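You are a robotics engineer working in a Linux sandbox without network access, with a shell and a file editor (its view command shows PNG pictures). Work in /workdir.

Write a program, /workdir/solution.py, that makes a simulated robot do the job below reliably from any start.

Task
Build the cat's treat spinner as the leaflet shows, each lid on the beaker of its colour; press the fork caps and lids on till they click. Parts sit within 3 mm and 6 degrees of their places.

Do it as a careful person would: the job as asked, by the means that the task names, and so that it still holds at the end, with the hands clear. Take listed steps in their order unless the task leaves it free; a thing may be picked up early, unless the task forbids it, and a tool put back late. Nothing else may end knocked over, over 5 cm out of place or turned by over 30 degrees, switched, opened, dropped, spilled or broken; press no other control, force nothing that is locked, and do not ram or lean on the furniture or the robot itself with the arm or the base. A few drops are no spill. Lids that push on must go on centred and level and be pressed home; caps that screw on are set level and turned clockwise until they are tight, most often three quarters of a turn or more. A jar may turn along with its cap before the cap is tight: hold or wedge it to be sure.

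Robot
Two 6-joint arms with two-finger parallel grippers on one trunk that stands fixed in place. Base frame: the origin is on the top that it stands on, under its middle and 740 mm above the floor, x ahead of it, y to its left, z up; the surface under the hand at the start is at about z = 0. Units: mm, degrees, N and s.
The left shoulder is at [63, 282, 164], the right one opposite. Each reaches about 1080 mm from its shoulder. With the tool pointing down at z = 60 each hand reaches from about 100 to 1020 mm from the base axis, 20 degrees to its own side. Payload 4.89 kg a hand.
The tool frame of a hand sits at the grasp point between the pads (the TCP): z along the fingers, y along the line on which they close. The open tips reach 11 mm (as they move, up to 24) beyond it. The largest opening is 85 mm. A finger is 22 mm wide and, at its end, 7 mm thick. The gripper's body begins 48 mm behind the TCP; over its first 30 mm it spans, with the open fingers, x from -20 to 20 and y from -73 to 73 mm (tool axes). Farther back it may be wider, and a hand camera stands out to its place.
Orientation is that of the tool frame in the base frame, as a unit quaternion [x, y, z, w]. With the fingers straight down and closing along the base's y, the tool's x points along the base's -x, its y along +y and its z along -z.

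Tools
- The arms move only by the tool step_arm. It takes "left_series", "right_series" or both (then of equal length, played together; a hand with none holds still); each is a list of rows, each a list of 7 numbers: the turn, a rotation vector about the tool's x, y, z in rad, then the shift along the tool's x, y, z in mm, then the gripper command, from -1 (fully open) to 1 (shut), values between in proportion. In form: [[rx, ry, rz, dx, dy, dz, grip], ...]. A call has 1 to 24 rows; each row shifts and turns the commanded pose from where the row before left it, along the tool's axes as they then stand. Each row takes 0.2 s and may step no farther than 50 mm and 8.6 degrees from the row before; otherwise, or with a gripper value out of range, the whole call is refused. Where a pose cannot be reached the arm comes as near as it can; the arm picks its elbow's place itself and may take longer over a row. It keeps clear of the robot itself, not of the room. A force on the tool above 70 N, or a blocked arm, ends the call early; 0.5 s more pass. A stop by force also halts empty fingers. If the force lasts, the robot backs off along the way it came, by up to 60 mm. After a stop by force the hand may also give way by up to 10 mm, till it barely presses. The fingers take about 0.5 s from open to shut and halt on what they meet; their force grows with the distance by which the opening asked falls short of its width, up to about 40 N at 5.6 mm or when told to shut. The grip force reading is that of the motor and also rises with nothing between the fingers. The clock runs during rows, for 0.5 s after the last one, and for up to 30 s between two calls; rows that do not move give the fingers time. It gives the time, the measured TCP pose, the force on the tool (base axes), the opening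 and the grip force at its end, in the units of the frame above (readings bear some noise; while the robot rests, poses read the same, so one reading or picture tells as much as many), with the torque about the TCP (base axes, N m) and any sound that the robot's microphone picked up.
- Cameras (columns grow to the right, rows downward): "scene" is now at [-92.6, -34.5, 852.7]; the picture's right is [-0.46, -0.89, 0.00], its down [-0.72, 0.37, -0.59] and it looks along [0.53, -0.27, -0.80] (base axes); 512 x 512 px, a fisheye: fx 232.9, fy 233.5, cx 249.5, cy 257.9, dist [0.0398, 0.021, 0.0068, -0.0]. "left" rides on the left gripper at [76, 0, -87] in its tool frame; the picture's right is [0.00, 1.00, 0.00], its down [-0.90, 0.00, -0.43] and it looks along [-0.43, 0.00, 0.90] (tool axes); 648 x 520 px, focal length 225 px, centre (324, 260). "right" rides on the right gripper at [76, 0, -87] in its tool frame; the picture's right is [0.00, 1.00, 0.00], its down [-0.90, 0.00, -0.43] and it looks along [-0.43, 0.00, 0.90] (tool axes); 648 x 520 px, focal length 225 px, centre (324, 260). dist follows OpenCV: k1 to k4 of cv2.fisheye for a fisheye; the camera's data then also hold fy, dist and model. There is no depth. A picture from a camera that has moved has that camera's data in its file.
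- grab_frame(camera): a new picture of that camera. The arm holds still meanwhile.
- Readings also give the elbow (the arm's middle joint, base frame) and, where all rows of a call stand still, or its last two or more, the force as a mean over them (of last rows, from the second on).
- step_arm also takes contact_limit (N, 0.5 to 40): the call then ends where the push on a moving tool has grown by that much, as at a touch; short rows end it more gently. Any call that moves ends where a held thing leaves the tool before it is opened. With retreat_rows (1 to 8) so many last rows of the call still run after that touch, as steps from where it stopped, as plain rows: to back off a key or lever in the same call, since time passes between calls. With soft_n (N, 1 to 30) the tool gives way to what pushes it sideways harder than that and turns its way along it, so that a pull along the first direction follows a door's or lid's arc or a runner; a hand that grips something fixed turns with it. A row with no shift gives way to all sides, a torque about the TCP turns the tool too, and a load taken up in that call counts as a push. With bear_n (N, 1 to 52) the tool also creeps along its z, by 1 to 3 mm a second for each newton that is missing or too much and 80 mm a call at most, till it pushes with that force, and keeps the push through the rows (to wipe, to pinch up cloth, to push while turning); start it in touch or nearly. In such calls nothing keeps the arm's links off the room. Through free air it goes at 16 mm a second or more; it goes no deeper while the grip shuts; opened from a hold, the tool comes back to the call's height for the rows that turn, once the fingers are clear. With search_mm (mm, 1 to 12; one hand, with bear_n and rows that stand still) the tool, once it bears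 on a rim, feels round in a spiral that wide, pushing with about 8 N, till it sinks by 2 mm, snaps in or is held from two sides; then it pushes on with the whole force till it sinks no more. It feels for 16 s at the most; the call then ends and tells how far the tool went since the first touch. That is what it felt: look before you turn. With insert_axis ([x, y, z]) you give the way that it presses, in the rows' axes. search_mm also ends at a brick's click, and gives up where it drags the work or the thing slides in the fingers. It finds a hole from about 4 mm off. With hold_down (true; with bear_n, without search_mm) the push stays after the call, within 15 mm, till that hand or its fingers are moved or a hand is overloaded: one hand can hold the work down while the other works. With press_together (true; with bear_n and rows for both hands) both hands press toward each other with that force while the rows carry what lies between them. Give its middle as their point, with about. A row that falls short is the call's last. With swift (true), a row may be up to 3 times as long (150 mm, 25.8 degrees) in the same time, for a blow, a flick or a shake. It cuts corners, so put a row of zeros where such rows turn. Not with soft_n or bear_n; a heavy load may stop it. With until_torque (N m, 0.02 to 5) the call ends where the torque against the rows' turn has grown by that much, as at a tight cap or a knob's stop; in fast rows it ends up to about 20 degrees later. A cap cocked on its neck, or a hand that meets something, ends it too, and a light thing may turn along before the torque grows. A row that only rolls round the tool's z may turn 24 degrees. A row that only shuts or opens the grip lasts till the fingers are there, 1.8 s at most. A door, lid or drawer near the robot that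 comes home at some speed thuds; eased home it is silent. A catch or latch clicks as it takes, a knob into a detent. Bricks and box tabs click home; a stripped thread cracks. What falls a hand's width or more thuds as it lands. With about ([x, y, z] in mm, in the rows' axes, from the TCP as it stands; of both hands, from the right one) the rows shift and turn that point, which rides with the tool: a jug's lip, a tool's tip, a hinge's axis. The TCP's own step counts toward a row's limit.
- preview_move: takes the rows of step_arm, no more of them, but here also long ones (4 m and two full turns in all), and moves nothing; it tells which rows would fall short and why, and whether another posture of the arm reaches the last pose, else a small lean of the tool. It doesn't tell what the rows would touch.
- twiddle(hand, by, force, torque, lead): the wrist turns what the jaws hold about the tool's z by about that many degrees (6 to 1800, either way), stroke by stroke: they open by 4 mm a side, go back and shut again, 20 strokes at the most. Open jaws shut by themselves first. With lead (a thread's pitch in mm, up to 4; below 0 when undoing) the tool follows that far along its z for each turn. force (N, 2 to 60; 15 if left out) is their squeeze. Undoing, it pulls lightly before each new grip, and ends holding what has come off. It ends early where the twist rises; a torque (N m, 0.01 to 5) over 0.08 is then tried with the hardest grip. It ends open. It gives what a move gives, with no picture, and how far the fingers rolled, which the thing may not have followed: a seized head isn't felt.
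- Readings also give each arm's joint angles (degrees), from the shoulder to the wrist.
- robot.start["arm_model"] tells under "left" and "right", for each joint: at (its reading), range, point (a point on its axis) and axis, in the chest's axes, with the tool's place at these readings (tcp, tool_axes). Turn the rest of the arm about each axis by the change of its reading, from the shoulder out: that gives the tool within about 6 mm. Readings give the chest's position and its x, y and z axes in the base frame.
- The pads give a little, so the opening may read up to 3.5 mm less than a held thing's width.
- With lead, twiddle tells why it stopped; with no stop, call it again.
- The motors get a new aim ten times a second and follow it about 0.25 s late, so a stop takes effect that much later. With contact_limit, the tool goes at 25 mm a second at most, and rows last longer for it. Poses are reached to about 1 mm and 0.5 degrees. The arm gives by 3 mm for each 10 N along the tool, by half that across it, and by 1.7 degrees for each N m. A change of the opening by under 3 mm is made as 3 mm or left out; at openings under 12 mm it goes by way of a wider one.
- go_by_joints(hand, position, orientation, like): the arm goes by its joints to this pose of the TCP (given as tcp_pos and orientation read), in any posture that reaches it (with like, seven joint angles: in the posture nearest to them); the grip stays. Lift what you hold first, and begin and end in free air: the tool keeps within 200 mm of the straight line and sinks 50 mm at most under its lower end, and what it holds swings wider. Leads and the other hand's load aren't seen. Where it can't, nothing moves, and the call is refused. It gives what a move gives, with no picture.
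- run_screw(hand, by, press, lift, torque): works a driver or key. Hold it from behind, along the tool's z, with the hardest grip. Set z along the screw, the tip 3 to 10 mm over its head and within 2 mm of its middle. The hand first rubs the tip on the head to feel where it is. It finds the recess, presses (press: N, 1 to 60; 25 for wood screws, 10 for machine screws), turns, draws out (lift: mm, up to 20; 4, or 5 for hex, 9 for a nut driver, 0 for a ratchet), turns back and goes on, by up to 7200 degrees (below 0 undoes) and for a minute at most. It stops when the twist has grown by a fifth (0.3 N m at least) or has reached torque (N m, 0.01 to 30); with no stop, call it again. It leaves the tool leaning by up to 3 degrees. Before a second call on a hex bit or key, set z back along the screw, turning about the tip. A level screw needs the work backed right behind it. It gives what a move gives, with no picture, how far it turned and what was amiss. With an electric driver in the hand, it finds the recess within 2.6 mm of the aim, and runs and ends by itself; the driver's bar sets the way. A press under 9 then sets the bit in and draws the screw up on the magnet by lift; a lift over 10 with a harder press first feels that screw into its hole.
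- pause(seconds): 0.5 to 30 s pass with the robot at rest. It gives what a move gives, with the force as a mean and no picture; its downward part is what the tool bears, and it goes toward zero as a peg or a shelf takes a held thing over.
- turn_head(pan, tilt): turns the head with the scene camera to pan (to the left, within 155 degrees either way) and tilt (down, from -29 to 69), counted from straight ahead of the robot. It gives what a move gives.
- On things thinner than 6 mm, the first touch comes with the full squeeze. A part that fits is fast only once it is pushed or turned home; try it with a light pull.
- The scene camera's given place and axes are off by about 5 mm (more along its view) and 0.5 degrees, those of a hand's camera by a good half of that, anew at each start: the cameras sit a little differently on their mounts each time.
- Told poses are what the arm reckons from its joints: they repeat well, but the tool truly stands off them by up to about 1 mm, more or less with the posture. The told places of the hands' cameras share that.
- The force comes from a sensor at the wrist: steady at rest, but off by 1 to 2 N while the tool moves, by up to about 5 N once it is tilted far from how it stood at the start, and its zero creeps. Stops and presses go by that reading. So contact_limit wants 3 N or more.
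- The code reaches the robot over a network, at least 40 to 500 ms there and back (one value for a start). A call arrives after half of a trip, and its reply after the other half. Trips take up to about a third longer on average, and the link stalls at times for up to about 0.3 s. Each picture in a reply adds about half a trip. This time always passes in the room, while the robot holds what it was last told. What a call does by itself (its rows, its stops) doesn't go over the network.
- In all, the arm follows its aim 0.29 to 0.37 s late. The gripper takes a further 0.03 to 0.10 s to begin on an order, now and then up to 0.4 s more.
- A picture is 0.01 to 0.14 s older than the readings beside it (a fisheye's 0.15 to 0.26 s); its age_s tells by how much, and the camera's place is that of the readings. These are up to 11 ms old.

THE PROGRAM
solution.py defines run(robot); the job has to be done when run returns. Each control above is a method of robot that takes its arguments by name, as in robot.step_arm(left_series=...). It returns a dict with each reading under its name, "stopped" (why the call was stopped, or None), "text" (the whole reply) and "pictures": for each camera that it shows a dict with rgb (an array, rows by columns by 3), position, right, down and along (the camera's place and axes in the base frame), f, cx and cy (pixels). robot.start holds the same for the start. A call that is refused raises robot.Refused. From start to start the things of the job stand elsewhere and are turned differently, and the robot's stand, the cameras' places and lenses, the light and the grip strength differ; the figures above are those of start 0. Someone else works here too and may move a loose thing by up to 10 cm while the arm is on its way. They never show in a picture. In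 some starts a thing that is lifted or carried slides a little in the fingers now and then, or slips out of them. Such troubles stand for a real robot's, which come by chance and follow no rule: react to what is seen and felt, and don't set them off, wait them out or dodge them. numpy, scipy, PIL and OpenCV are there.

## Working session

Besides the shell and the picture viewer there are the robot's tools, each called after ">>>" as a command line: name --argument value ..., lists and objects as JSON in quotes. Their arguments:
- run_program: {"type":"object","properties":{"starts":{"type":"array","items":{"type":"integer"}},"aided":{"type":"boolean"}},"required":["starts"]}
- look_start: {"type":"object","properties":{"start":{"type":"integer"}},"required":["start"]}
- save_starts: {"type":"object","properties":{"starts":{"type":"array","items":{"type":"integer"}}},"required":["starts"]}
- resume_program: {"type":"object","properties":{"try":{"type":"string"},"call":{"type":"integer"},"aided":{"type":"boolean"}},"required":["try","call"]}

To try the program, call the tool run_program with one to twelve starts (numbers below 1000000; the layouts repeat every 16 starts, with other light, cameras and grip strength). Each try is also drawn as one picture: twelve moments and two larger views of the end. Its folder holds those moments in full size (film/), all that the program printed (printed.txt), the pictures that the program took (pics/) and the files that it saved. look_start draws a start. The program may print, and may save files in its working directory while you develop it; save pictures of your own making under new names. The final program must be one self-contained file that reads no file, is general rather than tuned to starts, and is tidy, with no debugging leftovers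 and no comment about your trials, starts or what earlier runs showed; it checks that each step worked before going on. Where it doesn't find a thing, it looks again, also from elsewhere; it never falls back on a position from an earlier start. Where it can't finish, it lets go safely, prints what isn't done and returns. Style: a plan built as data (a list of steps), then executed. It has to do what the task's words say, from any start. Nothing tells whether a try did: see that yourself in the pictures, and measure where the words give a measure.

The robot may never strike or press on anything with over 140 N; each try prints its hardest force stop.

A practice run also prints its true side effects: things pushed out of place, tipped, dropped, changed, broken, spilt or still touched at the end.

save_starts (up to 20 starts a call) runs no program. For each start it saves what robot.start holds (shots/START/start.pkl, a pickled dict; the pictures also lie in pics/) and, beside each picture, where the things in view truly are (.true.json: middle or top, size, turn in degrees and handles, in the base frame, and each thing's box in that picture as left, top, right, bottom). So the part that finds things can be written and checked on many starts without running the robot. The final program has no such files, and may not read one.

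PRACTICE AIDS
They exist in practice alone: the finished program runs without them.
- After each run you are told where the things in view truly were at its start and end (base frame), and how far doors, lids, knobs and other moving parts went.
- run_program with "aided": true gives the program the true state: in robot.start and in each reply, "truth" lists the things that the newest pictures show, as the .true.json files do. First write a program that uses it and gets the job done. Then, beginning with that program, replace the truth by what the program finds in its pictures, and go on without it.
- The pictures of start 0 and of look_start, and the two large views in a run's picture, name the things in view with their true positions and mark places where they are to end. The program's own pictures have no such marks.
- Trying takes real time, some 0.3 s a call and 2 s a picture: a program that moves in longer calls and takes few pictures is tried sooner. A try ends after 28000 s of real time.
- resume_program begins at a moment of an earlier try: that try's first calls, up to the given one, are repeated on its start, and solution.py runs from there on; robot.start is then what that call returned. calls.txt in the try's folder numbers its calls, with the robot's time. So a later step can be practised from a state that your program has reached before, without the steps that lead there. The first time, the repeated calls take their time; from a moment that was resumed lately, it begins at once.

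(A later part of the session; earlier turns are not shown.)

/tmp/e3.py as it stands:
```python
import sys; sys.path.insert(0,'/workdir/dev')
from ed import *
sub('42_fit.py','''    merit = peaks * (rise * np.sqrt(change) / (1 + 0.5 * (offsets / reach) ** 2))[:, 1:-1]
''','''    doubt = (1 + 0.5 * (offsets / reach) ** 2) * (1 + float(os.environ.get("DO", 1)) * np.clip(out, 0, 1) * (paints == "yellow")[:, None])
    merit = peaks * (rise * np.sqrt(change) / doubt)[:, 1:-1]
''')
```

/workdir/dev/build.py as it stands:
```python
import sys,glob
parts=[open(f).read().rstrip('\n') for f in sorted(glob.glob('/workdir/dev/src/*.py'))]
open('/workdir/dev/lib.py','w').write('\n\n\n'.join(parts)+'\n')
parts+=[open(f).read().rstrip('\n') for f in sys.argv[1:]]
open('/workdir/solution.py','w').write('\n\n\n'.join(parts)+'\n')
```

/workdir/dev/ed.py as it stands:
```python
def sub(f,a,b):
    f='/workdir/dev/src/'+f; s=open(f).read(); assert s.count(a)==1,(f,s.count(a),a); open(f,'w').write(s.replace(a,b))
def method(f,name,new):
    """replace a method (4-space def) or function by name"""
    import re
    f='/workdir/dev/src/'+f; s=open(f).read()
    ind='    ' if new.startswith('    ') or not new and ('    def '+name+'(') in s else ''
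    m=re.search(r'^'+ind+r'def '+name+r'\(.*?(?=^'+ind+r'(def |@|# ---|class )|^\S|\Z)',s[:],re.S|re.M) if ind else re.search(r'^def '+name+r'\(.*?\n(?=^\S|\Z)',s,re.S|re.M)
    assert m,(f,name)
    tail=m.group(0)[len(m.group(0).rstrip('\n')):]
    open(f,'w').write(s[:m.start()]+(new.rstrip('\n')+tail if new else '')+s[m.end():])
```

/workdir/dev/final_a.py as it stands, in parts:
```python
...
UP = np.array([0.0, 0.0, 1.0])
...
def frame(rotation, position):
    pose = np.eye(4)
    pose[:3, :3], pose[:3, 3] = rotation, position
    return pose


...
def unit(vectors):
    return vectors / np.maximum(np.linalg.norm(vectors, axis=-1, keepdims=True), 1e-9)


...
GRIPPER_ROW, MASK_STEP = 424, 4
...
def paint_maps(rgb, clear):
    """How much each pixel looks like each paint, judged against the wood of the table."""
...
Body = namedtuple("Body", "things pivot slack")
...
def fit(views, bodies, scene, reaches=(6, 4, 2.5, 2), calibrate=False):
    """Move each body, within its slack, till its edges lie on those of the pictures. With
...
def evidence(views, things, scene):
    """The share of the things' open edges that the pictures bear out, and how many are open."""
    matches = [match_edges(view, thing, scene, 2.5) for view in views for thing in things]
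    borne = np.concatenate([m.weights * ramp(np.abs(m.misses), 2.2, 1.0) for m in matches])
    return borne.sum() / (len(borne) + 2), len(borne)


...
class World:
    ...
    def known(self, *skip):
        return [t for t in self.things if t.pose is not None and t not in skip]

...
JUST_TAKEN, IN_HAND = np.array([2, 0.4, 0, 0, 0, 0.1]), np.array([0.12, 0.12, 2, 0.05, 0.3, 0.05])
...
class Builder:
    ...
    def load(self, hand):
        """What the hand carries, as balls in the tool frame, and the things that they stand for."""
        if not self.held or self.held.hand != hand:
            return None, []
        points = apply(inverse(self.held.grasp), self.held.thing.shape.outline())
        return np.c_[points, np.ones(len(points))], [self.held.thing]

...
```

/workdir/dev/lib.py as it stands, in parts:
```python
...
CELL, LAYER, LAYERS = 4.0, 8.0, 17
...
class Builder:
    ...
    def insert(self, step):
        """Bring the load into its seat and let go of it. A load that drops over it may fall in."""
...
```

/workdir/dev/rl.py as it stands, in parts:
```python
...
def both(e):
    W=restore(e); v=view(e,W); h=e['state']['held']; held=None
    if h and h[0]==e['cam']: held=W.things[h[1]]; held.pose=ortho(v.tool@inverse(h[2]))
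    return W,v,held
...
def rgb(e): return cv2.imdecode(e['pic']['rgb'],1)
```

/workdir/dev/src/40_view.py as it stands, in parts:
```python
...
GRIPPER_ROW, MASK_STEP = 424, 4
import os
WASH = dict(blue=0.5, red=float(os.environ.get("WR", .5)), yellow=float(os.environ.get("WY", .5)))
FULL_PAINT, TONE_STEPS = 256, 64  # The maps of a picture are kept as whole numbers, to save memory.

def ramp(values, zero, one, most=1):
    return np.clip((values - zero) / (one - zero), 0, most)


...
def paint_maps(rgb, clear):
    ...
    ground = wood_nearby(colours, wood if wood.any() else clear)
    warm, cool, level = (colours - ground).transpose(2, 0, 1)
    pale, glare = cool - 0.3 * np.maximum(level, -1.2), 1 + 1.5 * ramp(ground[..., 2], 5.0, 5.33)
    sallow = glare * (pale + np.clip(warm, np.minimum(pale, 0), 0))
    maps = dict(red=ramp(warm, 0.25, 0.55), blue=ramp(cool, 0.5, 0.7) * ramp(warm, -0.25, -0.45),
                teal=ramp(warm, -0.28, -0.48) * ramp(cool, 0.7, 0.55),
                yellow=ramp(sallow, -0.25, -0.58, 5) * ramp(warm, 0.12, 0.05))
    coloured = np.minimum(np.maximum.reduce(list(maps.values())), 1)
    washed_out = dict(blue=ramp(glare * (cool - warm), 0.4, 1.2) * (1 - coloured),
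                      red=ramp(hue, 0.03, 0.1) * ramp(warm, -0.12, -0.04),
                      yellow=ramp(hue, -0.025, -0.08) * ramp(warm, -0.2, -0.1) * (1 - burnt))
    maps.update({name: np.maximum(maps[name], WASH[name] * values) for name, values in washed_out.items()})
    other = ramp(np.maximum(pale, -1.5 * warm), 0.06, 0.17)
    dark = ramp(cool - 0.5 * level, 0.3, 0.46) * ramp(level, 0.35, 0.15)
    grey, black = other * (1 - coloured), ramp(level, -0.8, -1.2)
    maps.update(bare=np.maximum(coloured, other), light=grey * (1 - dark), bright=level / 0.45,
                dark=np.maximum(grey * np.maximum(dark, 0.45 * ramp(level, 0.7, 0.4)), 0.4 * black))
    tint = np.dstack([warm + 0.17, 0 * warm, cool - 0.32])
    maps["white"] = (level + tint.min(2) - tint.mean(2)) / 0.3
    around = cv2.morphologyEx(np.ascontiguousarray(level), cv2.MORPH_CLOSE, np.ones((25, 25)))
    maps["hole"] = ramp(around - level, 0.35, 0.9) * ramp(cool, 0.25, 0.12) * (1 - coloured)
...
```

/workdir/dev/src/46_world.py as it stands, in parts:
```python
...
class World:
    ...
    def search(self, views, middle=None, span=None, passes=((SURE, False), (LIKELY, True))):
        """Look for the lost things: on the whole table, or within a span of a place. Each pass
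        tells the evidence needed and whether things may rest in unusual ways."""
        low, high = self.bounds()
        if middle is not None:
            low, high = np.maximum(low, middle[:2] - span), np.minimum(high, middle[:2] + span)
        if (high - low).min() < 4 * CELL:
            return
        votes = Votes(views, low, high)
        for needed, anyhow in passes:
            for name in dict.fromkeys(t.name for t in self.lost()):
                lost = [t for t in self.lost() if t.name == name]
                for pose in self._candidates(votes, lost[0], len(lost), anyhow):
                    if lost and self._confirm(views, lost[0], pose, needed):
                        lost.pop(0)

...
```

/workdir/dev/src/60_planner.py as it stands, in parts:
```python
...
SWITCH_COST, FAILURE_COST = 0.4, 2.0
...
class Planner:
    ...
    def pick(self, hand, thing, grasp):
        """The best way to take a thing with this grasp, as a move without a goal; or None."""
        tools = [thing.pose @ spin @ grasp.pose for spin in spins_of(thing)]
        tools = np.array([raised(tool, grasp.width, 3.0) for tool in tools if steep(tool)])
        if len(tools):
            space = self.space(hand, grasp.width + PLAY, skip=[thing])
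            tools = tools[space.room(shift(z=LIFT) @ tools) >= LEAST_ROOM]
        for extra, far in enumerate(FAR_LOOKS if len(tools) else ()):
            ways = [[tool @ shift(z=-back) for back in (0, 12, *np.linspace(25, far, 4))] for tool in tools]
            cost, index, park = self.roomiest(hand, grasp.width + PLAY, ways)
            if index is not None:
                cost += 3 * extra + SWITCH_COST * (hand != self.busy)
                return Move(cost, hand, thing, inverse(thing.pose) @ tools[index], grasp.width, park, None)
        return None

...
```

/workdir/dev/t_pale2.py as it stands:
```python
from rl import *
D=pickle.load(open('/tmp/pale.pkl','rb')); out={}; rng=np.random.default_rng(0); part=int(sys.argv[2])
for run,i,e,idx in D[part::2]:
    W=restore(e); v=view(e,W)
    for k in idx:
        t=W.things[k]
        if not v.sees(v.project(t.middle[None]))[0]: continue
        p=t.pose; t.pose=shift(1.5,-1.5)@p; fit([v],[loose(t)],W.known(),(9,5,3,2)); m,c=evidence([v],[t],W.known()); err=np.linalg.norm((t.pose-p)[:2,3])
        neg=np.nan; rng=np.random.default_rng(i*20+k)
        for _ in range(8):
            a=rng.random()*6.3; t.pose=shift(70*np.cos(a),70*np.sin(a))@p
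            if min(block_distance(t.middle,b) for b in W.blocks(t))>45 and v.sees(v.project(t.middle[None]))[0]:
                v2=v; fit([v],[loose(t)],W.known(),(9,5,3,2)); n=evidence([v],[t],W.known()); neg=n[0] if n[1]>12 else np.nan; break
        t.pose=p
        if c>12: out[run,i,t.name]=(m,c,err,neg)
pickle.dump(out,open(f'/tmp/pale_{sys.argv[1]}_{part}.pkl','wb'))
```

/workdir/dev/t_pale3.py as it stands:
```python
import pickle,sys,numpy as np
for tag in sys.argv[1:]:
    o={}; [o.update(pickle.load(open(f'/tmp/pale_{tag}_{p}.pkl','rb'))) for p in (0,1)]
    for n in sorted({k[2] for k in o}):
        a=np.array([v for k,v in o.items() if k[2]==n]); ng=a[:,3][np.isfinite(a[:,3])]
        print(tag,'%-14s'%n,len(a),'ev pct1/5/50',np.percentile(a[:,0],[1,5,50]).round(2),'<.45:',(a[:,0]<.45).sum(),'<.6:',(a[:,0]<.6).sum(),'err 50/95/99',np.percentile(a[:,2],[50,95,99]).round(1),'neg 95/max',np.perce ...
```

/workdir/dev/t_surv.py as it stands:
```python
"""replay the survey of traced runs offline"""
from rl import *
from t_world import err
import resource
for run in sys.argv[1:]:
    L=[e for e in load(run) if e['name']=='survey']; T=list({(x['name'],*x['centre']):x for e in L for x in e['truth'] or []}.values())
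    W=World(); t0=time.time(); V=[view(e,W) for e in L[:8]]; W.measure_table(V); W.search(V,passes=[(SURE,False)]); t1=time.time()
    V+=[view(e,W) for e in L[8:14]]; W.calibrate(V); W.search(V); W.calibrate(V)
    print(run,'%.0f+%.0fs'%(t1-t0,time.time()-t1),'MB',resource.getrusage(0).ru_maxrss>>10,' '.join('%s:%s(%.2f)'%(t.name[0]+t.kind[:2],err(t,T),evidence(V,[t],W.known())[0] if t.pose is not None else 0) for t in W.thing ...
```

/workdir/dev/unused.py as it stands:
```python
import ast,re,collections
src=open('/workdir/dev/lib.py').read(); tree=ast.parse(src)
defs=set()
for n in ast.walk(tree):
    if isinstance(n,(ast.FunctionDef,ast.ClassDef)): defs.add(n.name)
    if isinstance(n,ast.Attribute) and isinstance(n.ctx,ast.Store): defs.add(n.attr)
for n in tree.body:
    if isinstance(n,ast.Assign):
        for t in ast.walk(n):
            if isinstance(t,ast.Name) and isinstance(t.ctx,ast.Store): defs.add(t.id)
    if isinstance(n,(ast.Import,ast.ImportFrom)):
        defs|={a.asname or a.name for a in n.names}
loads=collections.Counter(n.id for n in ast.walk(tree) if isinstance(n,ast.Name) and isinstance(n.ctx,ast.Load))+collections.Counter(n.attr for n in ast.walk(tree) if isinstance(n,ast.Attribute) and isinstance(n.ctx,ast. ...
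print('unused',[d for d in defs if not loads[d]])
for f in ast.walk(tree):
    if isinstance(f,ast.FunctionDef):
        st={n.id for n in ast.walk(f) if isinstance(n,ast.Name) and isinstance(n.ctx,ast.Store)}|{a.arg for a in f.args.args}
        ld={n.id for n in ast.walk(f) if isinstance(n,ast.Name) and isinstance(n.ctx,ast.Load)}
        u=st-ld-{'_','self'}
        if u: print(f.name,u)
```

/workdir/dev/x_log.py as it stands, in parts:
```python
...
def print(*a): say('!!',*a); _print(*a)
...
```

View /workdir/view/hue2.png

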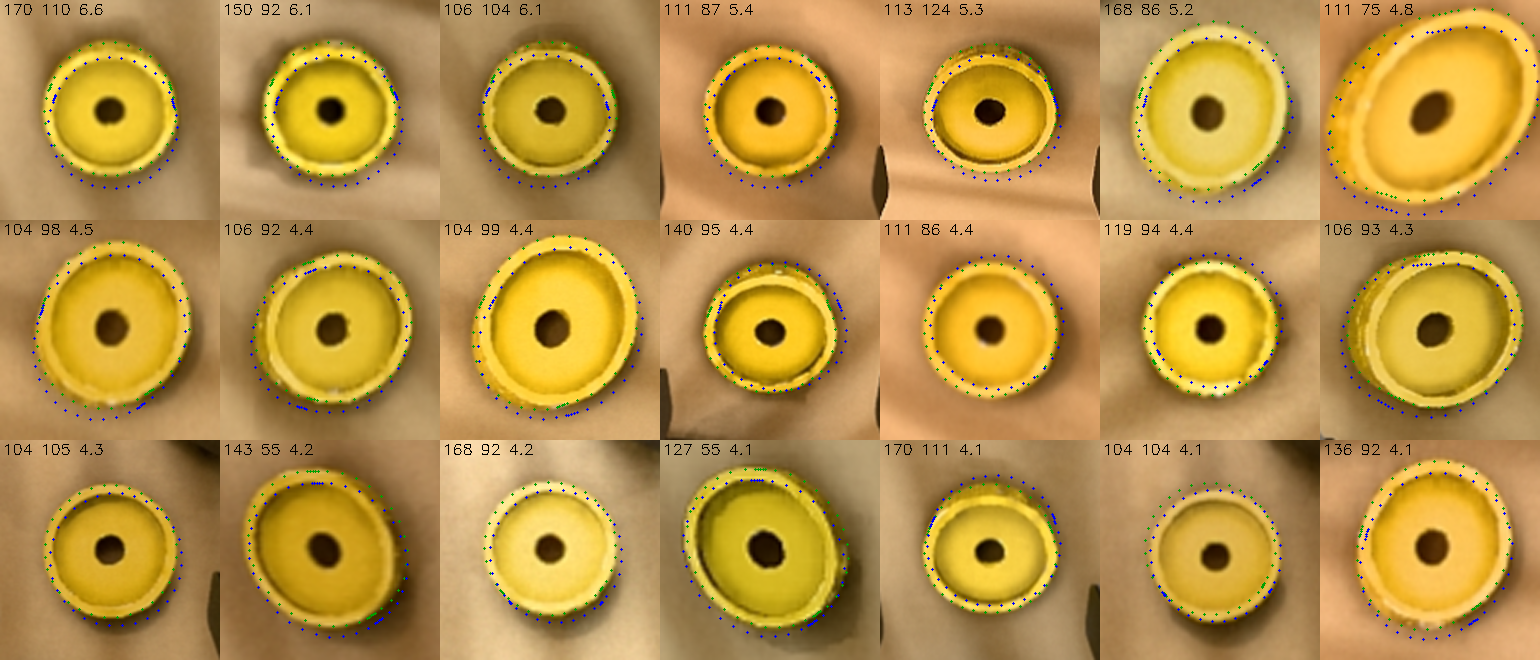

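```bash
cd /workdir/dev && cat > /tmp/e4.py <<'EOF'
import sys; sys.path.insert(0,'/workdir/dev')
from ed import *
sub('40_view.py','''red=ramp(hue, 0.03, 0.1) *''','''red=ramp(hue, 0.03, WASH["r"]) *''')
sub('40_view.py','''yellow=ramp(hue, -0.025, -0.08) *''','''yellow=ramp(hue, -0.02, -WASH["y"], WASH["m"]) *''')
sub('40_view.py','''WASH = dict(blue=0.5, red=float(os.environ.get("WR", .5)), yellow=float(os.environ.get("WY", .5)))''','''WASH = dict(blue=0.5, red=1, yellow=1, r=float(os.environ.get("WR", .5)), y=float(os.environ.get("WY", .5)), m=float(os.environ.get("WM", 5)))''')
EOF
python3 /tmp/e4.py && cd /workdir && python3 dev/build.py && cd dev && for c in "0.2 0.08 5" "0.3 0.11 5" "0.25 0.15 5" "0.15 0.11 9"; do set -- $c; export WR=$1 WY=$2 WM=$3; t=m$1_$2_$3; (OMP_NUM_THREADS=1 timeout 140 python3 t_pale2.py $t 0 & OMP_NUM_THREADS=1 timeout 140 python3 t_pale2.py $t 1; wait); python3 t_pale3.py $t | grep -v blue; done
```

```text
m0.2_0.08_5 red beaker     122 ev pct1/5/50 [0.58 0.66 0.78] <.45: 0 <.6: 3 err 50/95/99 [0.1 1.3 2.5] neg 95/max [0.15 0.21] >.3: 0
m0.2_0.08_5 red lid        152 ev pct1/5/50 [0.78 0.82 0.93] <.45: 0 <.6: 0 err 50/95/99 [0.2 1.5 2.2] neg 95/max [0. 0.] >.3: 0
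m0.2_0.08_5 yellow beaker  135 ev pct1/5/50 [0.71 0.74 0.82] <.45: 0 <.6: 0 err 50/95/99 [0.  1.2 1.6] neg 95/max [0.21 0.29] >.3: 0
m0.2_0.08_5 yellow lid     242 ev pct1/5/50 [0.56 0.64 0.91] <.45: 1 <.6: 6 err 50/95/99 [0.4 3.6 5.4] neg 95/max [0.19 0.52] >.3: 3
m0.3_0.11_5 red beaker     122 ev pct1/5/50 [0.61 0.71 0.82] <.45: 0 <.6: 2 err 50/95/99 [0.1 1.4 2.5] neg 95/max [0.14 0.22] >.3: 0
m0.3_0.11_5 red lid        152 ev pct1/5/50 [0.8  0.84 0.93] <.45: 0 <.6: 0 err 50/95/99 [0.2 1.5 2.3] neg 95/max [0. 0.] >.3: 0
m0.3_0.11_5 yellow beaker  135 ev pct1/5/50 [0.71 0.74 0.82] <.45: 0 <.6: 0 err 50/95/99 [0.  1.2 1.6] neg 95/max [0.2  0.32] >.3: 2
m0.3_0.11_5 yellow lid     242 ev pct1/5/50 [0.62 0.72 0.92] <.45: 1 <.6: 2 err 50/95/99 [0.4 3.5 4.5] neg 95/max [0.11 0.46] >.3: 2
m0.25_0.15_5 red beaker     122 ev pct1/5/50 [0.59 0.69 0.79] <.45: 0 <.6: 3 err 50/95/99 [0.1 1.3 2.5] neg 95/max [0.15 0.21] >.3: 0
m0.25_0.15_5 red lid        152 ev pct1/5/50 [0.78 0.84 0.93] <.45: 0 <.6: 0 err 50/95/99 [0.2 1.5 2.2] neg 95/max [0. 0.] >.3: 0
m0.25_0.15_5 yellow beaker  135 ev pct1/5/50 [0.71 0.73 0.81] <.45: 0 <.6: 0 err 50/95/99 [0.  1.2 1.6] neg 95/max [0.19 0.25] >.3: 0
m0.25_0.15_5 yellow lid     242 ev pct1/5/50 [0.62 0.73 0.91] <.45: 1 <.6: 1 err 50/95/99 [0.4 3.6 4.9] neg 95/max [0.09 0.21] >.3: 0
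m0.15_0.11_9 red beaker     122 ev pct1/5/50 [0.57 0.64 0.78] <.45: 0 <.6: 4 err 50/95/99 [0.1 1.4 2.5] neg 95/max [0.16 0.22] >.3: 0
m0.15_0.11_9 red lid        152 ev pct1/5/50 [0.71 0.81 0.93] <.45: 0 <.6: 1 err 50/95/99 [0.2 1.5 2.3] neg 95/max [0. 0.] >.3: 0
m0.15_0.11_9 yellow beaker  135 ev pct1/5/50 [0.71 0.74 0.82] <.45: 0 <.6: 0 err 50/95/99 [0.  1.2 1.6] neg 95/max [0.2  0.32] >.3: 1
m0.15_0.11_9 yellow lid     242 ev pct1/5/50 [0.61 0.71 0.92] <.45: 1 <.6: 3 err 50/95/99 [0.4 3.6 4.6] neg 95/max [0.12 0.36] >.3: 2
```

```bash
cd /workdir/dev && export WR=0.32 WY=0.14 WM=5 && timeout 200 python3 t_hard.py && python3 /tmp/e3.py && cd /workdir && python3 dev/build.py && cd dev && for d in 0 1 3; do export DO=$d; t=n$d; (OMP_NUM_THREADS=1 timeout 140 python3 t_pale2.py $t 0 & OMP_NUM_THREADS=1 timeout 140 python3 t_pale2.py $t 1; wait); python3 t_pale3.py $t | grep -v blue; done
```

```text
n0 red beaker     122 ev pct1/5/50 [0.62 0.71 0.82] <.45: 0 <.6: 1 err 50/95/99 [0.1 1.3 2.5] neg 95/max [0.15 0.2 ] >.3: 0
n0 red lid        152 ev pct1/5/50 [0.79 0.83 0.93] <.45: 0 <.6: 0 err 50/95/99 [0.2 1.5 2.3] neg 95/max [0. 0.] >.3: 0
n0 yellow beaker  135 ev pct1/5/50 [0.72 0.73 0.81] <.45: 0 <.6: 0 err 50/95/99 [0.  1.2 1.6] neg 95/max [0.19 0.27] >.3: 0
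n0 yellow lid     242 ev pct1/5/50 [0.62 0.7  0.92] <.45: 1 <.6: 1 err 50/95/99 [0.4 3.7 5.1] neg 95/max [0.1  0.35] >.3: 1
n1 red beaker     122 ev pct1/5/50 [0.62 0.71 0.82] <.45: 0 <.6: 1 err 50/95/99 [0.1 1.3 2.5] neg 95/max [0.15 0.2 ] >.3: 0
n1 red lid        152 ev pct1/5/50 [0.79 0.83 0.93] <.45: 0 <.6: 0 err 50/95/99 [0.2 1.5 2.3] neg 95/max [0. 0.] >.3: 0
n1 yellow beaker  135 ev pct1/5/50 [0.7  0.73 0.81] <.45: 0 <.6: 0 err 50/95/99 [0.1 1.2 1.6] neg 95/max [0.2  0.28] >.3: 0
n1 yellow lid     242 ev pct1/5/50 [0.67 0.77 0.92] <.45: 1 <.6: 1 err 50/95/99 [0.4 3.3 4.5] neg 95/max [0.09 0.38] >.3: 1
n3 red beaker     122 ev pct1/5/50 [0.62 0.71 0.82] <.45: 0 <.6: 1 err 50/95/99 [0.1 1.3 2.5] neg 95/max [0.15 0.2 ] >.3: 0
n3 red lid        152 ev pct1/5/50 [0.79 0.83 0.93] <.45: 0 <.6: 0 err 50/95/99 [0.2 1.5 2.3] neg 95/max [0. 0.] >.3: 0
n3 yellow beaker  135 ev pct1/5/50 [0.69 0.73 0.81] <.45: 0 <.6: 0 err 50/95/99 [0.1 1.2 1.6] neg 95/max [0.19 0.27] >.3: 0
n3 yellow lid     242 ev pct1/5/50 [0.59 0.67 0.88] <.45: 1 <.6: 3 err 50/95/99 [0.6 4.2 6.1] neg 95/max [0.09 0.37] >.3: 1
```

View /workdir/view/hard.png

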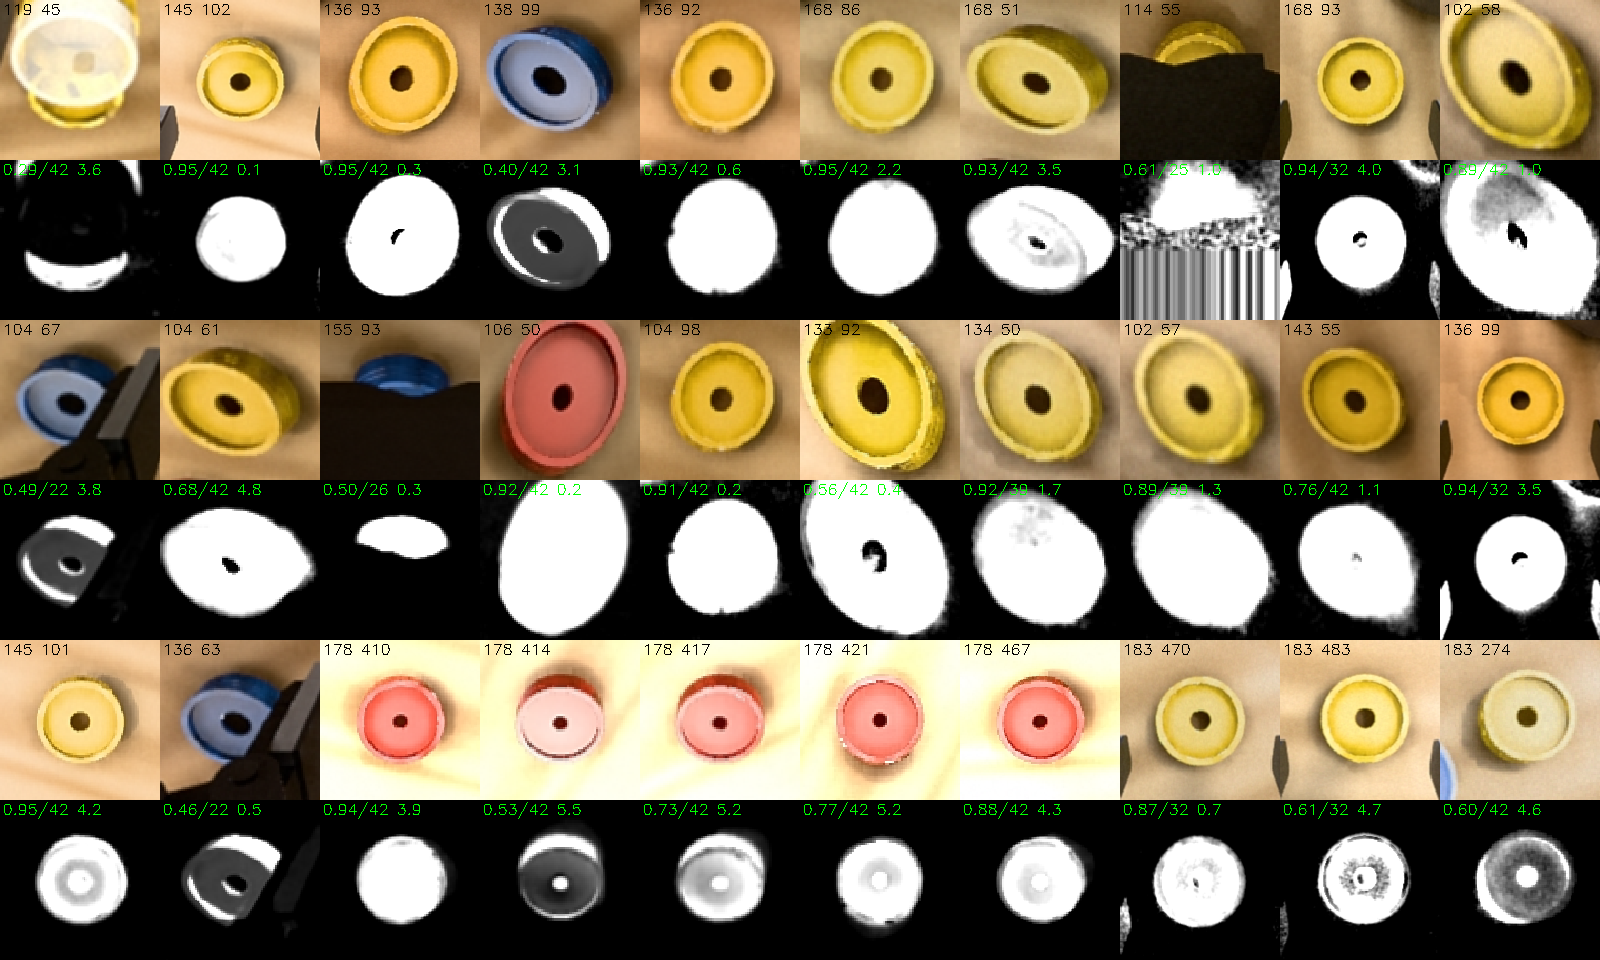

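```bash
cd /workdir/dev && cp /tmp/42_fit.bak src/42_fit.py && cat > /tmp/e5.py <<'EOF'
import sys,re; sys.path.insert(0,'/workdir/dev')
from ed import *
f='/workdir/dev/src/40_view.py'; s=open(f).read()
s=re.sub(r'import os\nWASH = .*\n','',s)
a=s.index('    washed_out = dict('); b=s.index('    other = ramp(')
s=s[:a]+'''    washed_out = dict(red=ramp(hue, 0.03, 0.3) * ramp(warm, -0.12, -0.04),
                      yellow=ramp(hue, -0.02, -0.14, 5) * ramp(warm, -0.2, -0.1) * (1 - burnt),
                      blue=0.5 * ramp(glare * (cool - warm), 0.4, 1.2) * (1 - coloured))
    maps.update({name: np.maximum(maps[name], values) for name, values in washed_out.items()})
'''+s[b:]
open(f,'w').write(s)
sub('46_world.py','''        if (high - low).min() < 4 * CELL:''','''        if not views or (high - low).min() < 4 * CELL:''')
EOF
python3 /tmp/e5.py && cd /workdir && python3 dev/build.py && sed -n 22,52p dev/src/40_view.py && ls dev/*.py && ls runs | tr '\n' ' ' && cat dev/rl.py && cat dev/build.py
```

```text
def paint_maps(rgb, clear):
    """How much each pixel looks like each paint, judged against the wood of the table."""
    logs = np.log(cv2.GaussianBlur(rgb, (0, 0), 0.7) + 8)
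    colours = np.dstack([logs[..., 0] - logs[..., 1], logs[..., 2] - logs[..., 1], logs.mean(2)])
    warm, cool, level = colours.transpose(2, 0, 1)
    wood = clear & (warm > 0.08) & (warm < 0.5) & (cool < -0.1) & (cool > -1.1) & (level > 3.6)
    wood = wood if wood.sum() > 500 else clear
    warm, cool, level = (colours - np.median(colours[wood], axis=0)).transpose(2, 0, 1)
    hue, burnt = 0.85 * warm + 0.5 * cool, ramp(logs[..., 1], 5.47, 5.52)
    wood = wood & (np.abs(cool - 0.3 * level + 0.17) < 0.29) & (np.abs(warm - 0.06) < 0.13)
    ground = wood_nearby(colours, wood if wood.any() else clear)
    warm, cool, level = (colours - ground).transpose(2, 0, 1)
    pale, glare = cool - 0.3 * np.maximum(level, -1.2), 1 + 1.5 * ramp(ground[..., 2], 5.0, 5.33)
    sallow = glare * (pale + np.clip(warm, np.minimum(pale, 0), 0))
    maps = dict(red=ramp(warm, 0.25, 0.55), blue=ramp(cool, 0.5, 0.7) * ramp(warm, -0.25, -0.45),
                teal=ramp(warm, -0.28, -0.48) * ramp(cool, 0.7, 0.55),
                yellow=ramp(sallow, -0.25, -0.58, 5) * ramp(warm, 0.12, 0.05))
    coloured = np.minimum(np.maximum.reduce(list(maps.values())), 1)
    washed_out = dict(red=ramp(hue, 0.03, 0.3) * ramp(warm, -0.12, -0.04),
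                      yellow=ramp(hue, -0.02, -0.14, 5) * ramp(warm, -0.2, -0.1) * (1 - burnt),
                      blue=0.5 * ramp(glare * (cool - warm), 0.4, 1.2) * (1 - coloured))
    maps.update({name: np.maximum(maps[name], values) for name, values in washed_out.items()})
    other = ramp(np.maximum(pale, -1.5 * warm), 0.06, 0.17)
    dark = ramp(cool - 0.5 * level, 0.3, 0.46) * ramp(level, 0.35, 0.15)
    grey, black = other * (1 - coloured), ramp(level, -0.8, -1.2)
    maps.update(bare=np.maximum(coloured, other), light=grey * (1 - dark), bright=level / 0.45,
                dark=np.maximum(grey * np.maximum(dark, 0.45 * ramp(level, 0.7, 0.4)), 0.4 * black))
    tint = np.dstack([warm + 0.17, 0 * warm, cool - 0.32])
    maps["white"] = (level + tint.min(2) - tint.mean(2)) / 0.3
    around = cv2.morphologyEx(np.ascontiguousarray(level), cv2.MORPH_CLOSE, np.ones((25, 25)))
dev/ba0.py
dev/base0.py
dev/build.py
dev/cls.py
dev/colstat.py
dev/ed.py
dev/final_a.py
dev/fitcol.py
dev/fitcol2.py
dev/lib.py
dev/pv.py
dev/rl.py
dev/sheet.py
dev/smoke.py
dev/t_arms.py
dev/t_close.py
dev/t_dbg.py
dev/t_dims.py
dev/t_find.py
dev/t_fit.py
dev/t_guess.py
dev/t_hard.py
dev/t_hue.py
dev/t_load.py
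dev/t_lower.py
dev/t_marks.py
dev/t_paint.py
dev/t_pale.py
dev/t_pale2.py
dev/t_pale3.py
dev/t_plan.py
dev/t_probe2.py
dev/t_px.py
dev/t_route.py
dev/t_see.py
dev/t_shape.py
dev/t_slide.py
dev/t_surv.py
dev/t_tab.py
dev/t_trough.py
dev/t_wall.py
dev/t_world.py
dev/unused.py
dev/util.py
dev/viz.py
dev/x_arms.py
dev/x_flip.py
dev/x_flip2.py
dev/x_log.py
dev/x_m1.py
dev/x_m2.py
dev/x_m3.py
dev/x_mech.py
dev/x_near.py
dev/x_probe2.py
dev/x_resume.py
dev/x_survey.py
dev/x_sweep.py
002_start1 003_start0 005_start0 006_start0 007_start0 008_start0 009_start0 009_start1 009_start13 009_start15 009_start2 009_start3 009_start4 009_start5 009_start6 009_start7 009_start8 009_start9 010_start0 011_start0 012_start0 013_start0 014_start0 015_start0 016_start0 017_start0 017_start2 018_start2 019_start2 020_start0 020_start1 020_start15 020_start3 021_start2 021_start8 022_start1 022_start10 022_start12 022_start13 022_start14 022_start15 022_start4 022_start5 022_start6 022_start7 022_start8 022_start9 023_start15 024_start15 025_start15 026_start15 027_start13 028_start1 028_start13 028_start14 028_start15 028_start4 028_start5 028_start6 028_start7 029_start0 029_start2 030_start101 030_start102 030_start104 030_start105 030_start106 030_start107 030_start108 030_start111 031_start112 031_start113 031_start114 031_start115 031_start119 031_start125 031_start126 031_start127 032_start112 033_start112 034_start132 034_start133 034_start134 034_start136 034_start137 034_start138 034_start139 034_start140 035_start139 036_start139 037_start143 037_start144 037_start145 037_start146 037_start150 037_start151 037_start155 037_start157 038_start151 039_start163 039_start164 039_start165 039_start168 039_start169 039_start170 039_start173 039_start174 040_start168 041_start168 042_start176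 042_start177 042_start178 042_start183 042_start187 042_start188 042_start189 042_start191 """read traced runs"""
from viz import *
import glob
def load(run):
    LOG,ST=pickle.load(open(f'/workdir/runs/{run}/log.pkl','rb')); return LOG
def ortho(p): return None if p is None else frame(Rotation.from_matrix(p[:3,:3]).as_matrix(),p[:3,3])
def restore(e):
    st=e['state']; W=World(); W.mounts.update(st['mounts']); W.far,W.left=st['far'],st['left']; W.measured=W.far<1500
    for t,p,s in zip(W.things,st['poses'],st['seats']): t.pose,t.seat=ortho(p),s
    return W
def view(e,W):
    p=dict(e['pic']); p['rgb']=cv2.imdecode(p['rgb'],1)
    caps=MAST+[c for h in HANDS for c in arm_capsules(h,ortho(e['poses'][h]),e['opening'][h])[:9 if h==e['cam'] else None]]
    v=View(p,e['cam'],W.mounts,e['opening'][e['cam']],caps)
    if W.measured: v.keep_to_table(*W.bounds())
    return v
def both(e):
    W=restore(e); v=view(e,W); h=e['state']['held']; held=None
    if h and h[0]==e['cam']: held=W.things[h[1]]; held.pose=ortho(v.tool@inverse(h[2]))
    return W,v,held
def tpose(t,truth):
    C=[x for x in truth if NAME.get(x['name'],x['name'])==t.name]; c=min(C,key=lambda x:np.linalg.norm(t.middle-x['centre'])); return c
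def rgb(e): return cv2.imdecode(e['pic']['rgb'],1)
import sys,glob
parts=[open(f).read().rstrip('\n') for f in sorted(glob.glob('/workdir/dev/src/*.py'))]
open('/workdir/dev/lib.py','w').write('\n\n\n'.join(parts)+'\n')
parts+=[open(f).read().rstrip('\n') for f in sys.argv[1:]]
open('/workdir/solution.py','w').write('\n\n\n'.join(parts)+'\n')
```

```bash
cd /workdir/dev && cat > /tmp/e6.py <<'EOF'
import sys,re; sys.path.insert(0,'/workdir/dev')
from ed import *
sub('60_planner.py','''                cost += 3 * extra + SWITCH_COST * (hand != self.busy)
''','''                tries = sum(failure.hand == hand and np.linalg.norm((failure.tool - tools[index])[:3, 3]) < 40
                            for failure in self.failures)
                cost += 3 * extra + SWITCH_COST * (hand != self.busy) + FAILURE_COST * max(tries - 1, 0)
''')
EOF
python3 /tmp/e6.py && cd /workdir && python3 dev/build.py && awk 'length>110' solution.py; cd dev; R=$(ls ../runs | grep -E '^(031|034|037|039)_'); set -- $R; echo $#; (OMP_NUM_THREADS=1 timeout 560 python3 t_surv.py $(echo "$R" | awk 'NR%2') > /tmp/s0.txt 2>&1 & OMP_NUM_THREADS=1 timeout 560 python3 t_surv.py $(echo "$R" | awk 'NR%2==0') > /tmp/s1.txt 2>&1; wait); cat /tmp/s0.txt /tmp/s1.txt | python3 -c "
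import sys,re
for l in sys.stdin:
    p=l.split(); print(p[0][-3:],p[1],' '.join(x for x in p[4:] if x[:3] in('rbe','ybe','rli','yli','bli') or 'None' in x or '(0.00)' in x))
"
```

```text
32
112 11+6s rli:(?)(0.89) yli:(?)(0.88) bli:(?)(0.76) rbe:(?)(0.69) ybe:(?)(0.68)
114 11+6s rli:(?)(0.86) yli:(?)(0.85) bli:(?)(0.89) rbe:(?)(0.80) ybe:(?)(0.71)
119 10+6s rli:(?)(0.87) yli:(?)(0.85) bli:(?)(0.91) rbe:(?)(0.69) ybe:(?)(0.69)
126 10+6s rli:(?)(0.93) yli:(?)(0.90) bli:(?)(0.94) rbe:(?)(0.81) ybe:(?)(0.75)
132 9+5s rli:(?)(0.96) yli:(?)(0.91) bli:(?)(0.90) rbe:(?)(0.75) ybe:(?)(0.74)
134 9+5s rli:(?)(0.90) yli:(?)(0.89) bli:(?)(0.87) rbe:(?)(0.81) ybe:(?)(0.72)
137 9+5s rli:(?)(0.93) yli:(?)(0.94) bli:(?)(0.96) rbe:(?)(0.82) ybe:(?)(0.79)
139 9+5s rli:(?)(0.93) yli:(?)(0.88) bli:(?)(0.92) rbe:(?)(0.70) ybe:(?)(0.80)
143 9+6s rli:(?)(0.86) yli:(?)(0.88) bli:(?)(0.75) rbe:(?)(0.80) ybe:(?)(0.81)
145 11+26s rli:(?)(0.92) yli:(?)(0.76) bli:(?)(0.85) rbe:(?)(0.79) ybe:(?)(0.78)
150 10+6s rli:(?)(0.95) yli:(?)(0.91) bli:(?)(0.90) rbe:(?)(0.78) ybe:(?)(0.73)
155 10+6s rli:(?)(0.89) yli:(?)(0.89) bli:(?)(0.85) rbe:(?)(0.76) ybe:(?)(0.80)
163 10+6s rli:(?)(0.86) yli:(?)(0.90) bli:(?)(0.89) rbe:(?)(0.82) ybe:(?)(0.72)
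165 10+6s rli:(?)(0.89) yli:(?)(0.90) bli:(?)(0.91) rbe:(?)(0.76) ybe:(?)(0.78)
169 9+6s rli:(?)(0.91) yli:(?)(0.93) bli:(?)(0.94) rbe:(?)(0.81) ybe:(?)(0.78)
173 10+6s rli:(?)(0.95) yli:(?)(0.88) bli:(?)(0.94) rbe:(?)(0.81) ybe:(?)(0.69)
113 10+26s rli:(?)(0.90) yli:(?)(0.84) bli:(?)(0.92) rbe:(?)(0.78) ybe:(?)(0.78) uup:LOST(0.00)
115 10+5s rli:(?)(0.95) yli:(?)(0.93) bli:(?)(0.92) rbe:(?)(0.79) ybe:(?)(0.71)
125 11+6s rli:(?)(0.91) yli:(?)(0.89) bli:(?)(0.92) rbe:(?)(0.74) ybe:(?)(0.69)
127 9+5s rli:(?)(0.94) yli:(?)(0.89) bli:(?)(0.63) rbe:(?)(0.76) ybe:(?)(0.78)
133 9+5s rli:(?)(0.94) yli:(?)(0.80) bli:(?)(0.91) rbe:(?)(0.79) ybe:(?)(0.78)
136 10+5s rli:(?)(0.79) yli:(?)(0.83) bli:(?)(0.92) rbe:(?)(0.76) ybe:(?)(0.69)
138 9+6s rli:(?)(0.88) yli:(?)(0.88) bli:(?)(0.90) rbe:(?)(0.78) ybe:(?)(0.75)
140 9+6s rli:(?)(0.91) yli:(?)(0.92) bli:(?)(0.90) rbe:(?)(0.80) ybe:(?)(0.70)
144 10+6s rli:(?)(0.90) yli:(?)(0.88) bli:(?)(0.88) rbe:(?)(0.80) ybe:(?)(0.72)
146 11+6s rli:(?)(0.92) yli:(?)(0.85) bli:(?)(0.92) rbe:(?)(0.85) ybe:(?)(0.75)
151 11+6s rli:(?)(0.93) yli:(?)(0.92) bli:(?)(0.94) rbe:(?)(0.80) ybe:(?)(0.78)
157 10+5s rli:(?)(0.96) yli:(?)(0.90) bli:(?)(0.96) rbe:(?)(0.80) ybe:(?)(0.77)
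164 10+6s rli:(?)(0.97) yli:(?)(0.89) bli:(?)(0.96) rbe:(?)(0.76) ybe:(?)(0.74)
168 10+6s rli:(?)(0.78) yli:(?)(0.80) bli:(?)(0.77) rbe:(?)(0.73) ybe:(?)(0.66)
170 9+6s rli:(?)(0.88) yli:(?)(0.87) bli:(?)(0.82) rbe:(?)(0.81) ybe:(?)(0.76)
174 11+6s rli:(?)(0.93) yli:(?)(0.93) bli:(?)(0.96) rbe:(?)(0.75) ybe:(?)(0.75)
```

```bash
cd /workdir/dev && cat x_log.py | head -70; cat > t_held.py <<'EOF'
"""old against new paints: survey result and in-hand fits"""
from rl import *
import final_a as old, lib
rows=[]
for run in sys.argv[1:]:
    L=load(run)
    for i,e in enumerate(L):
        if not e.get('pic') or not e['state']['held']: continue
        W,v,held=both(e)
        if held is None or held.kind not in('lid','beaker') or held.colour=='blue': continue
        p=held.pose; res=[]
        across = unit(np.cross(v.tool[:3, 1], UP)); pads = frame(np.c_[across, np.cross(UP, across), UP], held.middle)
        for k in (1,0):
            if not k: v.paints=old.paint_maps(rgb(e)[:GRIPPER_ROW].astype(np.float32),v.clear>0)
            held.pose=p; fit([v],[Body([held],pads,JUST_TAKEN)],W.known(),(5,3,2,2)); res.append((evidence([v],[held],W.known())[0],held.pose))
        rows.append((held.name,res[0][0],res[1][0],np.linalg.norm((res[0][1]-res[1][1])[:3,3]),run,i))
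for n in sorted({r[0] for r in rows}):
    a=np.array([r[1:4] for r in rows if r[0]==n]); print('%-14s'%n,len(a),'new',np.percentile(a[:,0],[1,5,50]).round(2),'old',np.percentile(a[:,1],[1,5,50]).round(2),'diff',np.percentile(a[:,2],[50,95,100]).round(2))
print([(r[0],r[4][-3:],r[5],round(r[1],2),round(r[2],2),round(r[3],1)) for r in sorted(rows,key=lambda r:-r[3])[:8]])
EOF
R=$(ls ../runs | grep -E '^(031|034|037|039)_'); (OMP_NUM_THREADS=1 timeout 560 python3 t_held.py $(echo "$R" | awk 'NR%2') > /tmp/s0.txt 2>&1 & OMP_NUM_THREADS=1 timeout 560 python3 t_held.py $(echo "$R" | awk 'NR%2==0') > /tmp/s1.txt 2>&1; wait); cat /tmp/s0.txt /tmp/s1.txt
```

```text
import pickle,time,copy,traceback
_B=Builder; _run=run; LOG=[]; TXT=[]; T0=time.time()
NAME={'spinner base':'base','treat trough':'trough','fork cap':'cap'}
def say(*a): TXT.append(' '.join(str(x) for x in a))
def r1(x): return np.round(np.asarray(x,float),1).tolist()
_print=print
def print(*a): say('!!',*a); _print(*a)
class Spy:
    def __init__(s,robot): s.r=robot; s.start=robot.start; s.Refused=robot.Refused; s.n=0; s.last=robot.start
    def __getattr__(s,name):
        f=getattr(s.r,name)
        def g(**k):
            r=f(**k); s.n+=1
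            if name!='preview_move': s.last=r
            if name=='step_arm' and (r['stopped'] or r.get('heard') or 'out of reach' in r['text']):
                h='left' if 'left_series' in k else 'right'
                st=str(r['stopped']); st='touch' if 'as much as was asked' in st else st[:200]
                say('    .' if st=='touch' and not r.get('heard') else '    *',s.n,[(a,b) for a,b in k.items() if 'series' not in a and a!='insert_axis'],st,r.get('heard') or '','F',r[h+'_force'],'w',r[h+'_grip_width'], r['text'][-300:] if 'out of reach' in r['text'] else '')
            if name=='preview_move' and 'fall short' in r['text']: say('    preview',r['text'][:300])
            return r
        return g
def terr(t,truth):
    if t.pose is None or not truth: return None
    C=[x for x in truth if NAME.get(x['name'],x['name'])==t.name]
    if not C: return None
    c=min(C,key=lambda x:np.linalg.norm(t.middle-x['centre']))
    return r1(t.middle-c['centre']),0 if t.kind=='lid' else r1((yaw_of(t.pose)-c['yaw']+90)%180-90),r1(tilt_of(t.pose)),c['tilt']
class Builder(_B):
    tag=''
    def __init__(s,robot): _B.__init__(s,robot); s.spy=robot; global BB; BB=s
    def state(s):
        W=s.world; h=s.held
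        return dict(poses=[None if t.pose is None else t.pose.copy() for t in W.things],seats=[t.seat for t in W.things],mounts=dict(W.mounts),far=W.far,left=W.left,held=h and (h.hand,W.things.index(h.thing),h.grasp,h.width),pans=dict(s.planner.parked),opening=dict(s.rig.opening))
    def look(s,hand,**k):
        st=s.state(); pic=[]; f=s.rig.picture
        s.rig.picture=lambda h:(pic.append(f(h)),pic[0])[1]
        try: v=_B.look(s,hand,**k)
        finally:
            del s.rig.picture
            p=dict(pic[0]); p['rgb']=cv2.imencode('.png',p['rgb'])[1]
            LOG.append(dict(cam=hand,name=s.tag,call=s.spy.n,pic=p,poses={h:s.rig.pose(h) for h in HANDS},opening={h:s.rig.width(h) for h in HANDS},truth=s.spy.last.get('truth'),state=st))
        s.truth=s.spy.last.get('truth'); return v
    def fit_load(s,view,r):
        g=s.held.grasp; _B.fit_load(s,view,r); t=s.held.thing
        say('   load' if r is None else '   ref ',len(LOG),r1(untwist(g@inverse(s.held.grasp))),'ev %.2f/%d'%evidence([view],[t],s.world.known()),terr(t,s.spy.last.get('truth')) or '')
    def survey(s):
        s.tag='survey'; _B.survey(s); T=[x for e in LOG for x in e['truth'] or []]
        say('survey',len(LOG),'t=%d'%(time.time()-T0),s.world.far,s.world.left,{h:r1(untwist(m)) for h,m in s.world.mounts.items()},'lost',[t.name for t in s.world.lost()])
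        if T: say('  ',[(t.name,terr(t,T)) for t in s.world.known() if terr(t,T) and np.abs(terr(t,T)[0]).max()>1.5])
    def examine(s,place):
        s.tag='examine'; say(' examine',r1(place),'pic',len(LOG),'call',s.spy.n); return _B.examine(s,place)
    def build_in(s,step):
        say('STEP',step.part,'call',s.spy.n,'pic',len(LOG),'t=%d'%(time.time()-T0)); STATES[s.spy.n]=s.state(); _B.build_in(s,step)
    def take(s,m):
        s.tag='take'; tool=m.thing.pose@m.grasp; p=m.thing.middle
        say(' take',m.thing.name,r1(p),m.hand,'cost %.1f'%m.cost,'tilt %d/%d'%(angle_between(tool[:3,2],-UP),angle_between(m.grasp[:3,2],-UP)),'park',m.park,'relay '+str(r1(m.goal[:3,3])) if m.goal is not None else '')
        _B.take(s,m); say('   took: moved',r1((m.thing.middle-p)[:2]),'w',s.rig.width(m.hand))
    def aim(s,views,step,spin):
        p=s.world.base.pose; g=_B.aim(s,views,step,spin); b=s.world.base
        say('   aim base',r1(untwist(inverse(p)@b.pose)),'ev %.2f/%d'%evidence(views[-1:],s.world.group(b),s.world.known()),'host',r1((g-b.pose@step.seat)[:2,3]),terr(b,s.truth) or ''); return g
    def insert(s,step): s.tag='insert'; return _B.insert(s,step)
    def lower(s,goal,depth,force):
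        z=_B.lower(s,goal,depth,force); say('   lower',force,'->',r1((s.held.thing.pose-goal)[:3,3]),'clicks',s.rig.clicks); return z
    def release(s):
        s.tag='after'; t=s.held.thing; v=_B.release(s); say('   released',terr(t,s.truth) or ''); return v
    def press(s,t): say('   PRESS'); return _B.press(s,t)
STATES={}
_fit=fit
def fit(views,bodies,scene,*a,**k):
    p=bodies[0].things[0].pose if bodies else None; r=_fit(views,bodies,scene,*a,**k)
red beaker     50 new [0.57 0.61 0.75] old [0.55 0.65 0.78] diff [0.04 0.13 0.14]
red lid        48 new [0.47 0.76 0.9 ] old [0.45 0.65 0.88] diff [0.05 0.28 3.92]
yellow beaker  52 new [0.55 0.6  0.76] old [0.53 0.6  0.77] diff [0.02 0.1  0.4 ]
yellow lid     115 new [0.44 0.69 0.86] old [0.36 0.64 0.85] diff [0.02 0.2  3.92]
[('yellow lid', '163', 114, np.float64(0.9), np.float64(0.45), np.float64(3.9)), ('red lid', '173', 105, np.float64(0.68), np.float64(0.59), np.float64(3.9)), ('yellow lid', '139', 171, np.float64(0.38), np.float64(0.65), np.float64(2.5)), ('red lid', '112', 95, np.float64(0.28), np.float64(0.32), np.float64(2.1)), ('yellow lid', '139', 133, np.float64(0.69), np.float64(0.68), np.float64(0.5)), ('yellow beaker', '145', 62, np.float64(0.6), np.float64(0.6), np.float64(0.4)), ('red lid', '114', 99, np.float64(0.8), np.float64(0.9), np.float64(0.3)), ('yellow lid', '150', 96, np.float64(0.9), np.float64(0.85), np.float64(0.3))]
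red beaker     55 new [0.4  0.58 0.77] old [0.39 0.56 0.83] diff [0.06 0.21 0.46]
red lid        48 new [0.4  0.75 0.9 ] old [0.42 0.57 0.88] diff [0.04 0.16 0.51]
yellow beaker  52 new [0.41 0.61 0.79] old [0.39 0.61 0.8 ] diff [0.02 0.05 1.9 ]
yellow lid     50 new [0.67 0.79 0.89] old [0.44 0.55 0.87] diff [0.02 0.31 3.49]
[('yellow lid', '127', 122, np.float64(0.91), np.float64(0.54), np.float64(3.5)), ('yellow beaker', '170', 65, np.float64(0.28), np.float64(0.22), np.float64(1.9)), ('red lid', '174', 95, np.float64(0.44), np.float64(0.77), np.float64(0.5)), ('red beaker', '151', 59, np.float64(0.39), np.float64(0.39), np.float64(0.5)), ('yellow lid', '170', 113, np.float64(0.87), np.float64(0.48), np.float64(0.4)), ('yellow lid', '115', 95, np.float64(0.91), np.float64(0.58), np.float64(0.4)), ('red lid', '113', 120, np.float64(0.9), np.float64(0.89), np.float64(0.3)), ('red beaker', '151', 60, np.float64(0.4), np.float64(0.39), np.float64(0.3))]
```

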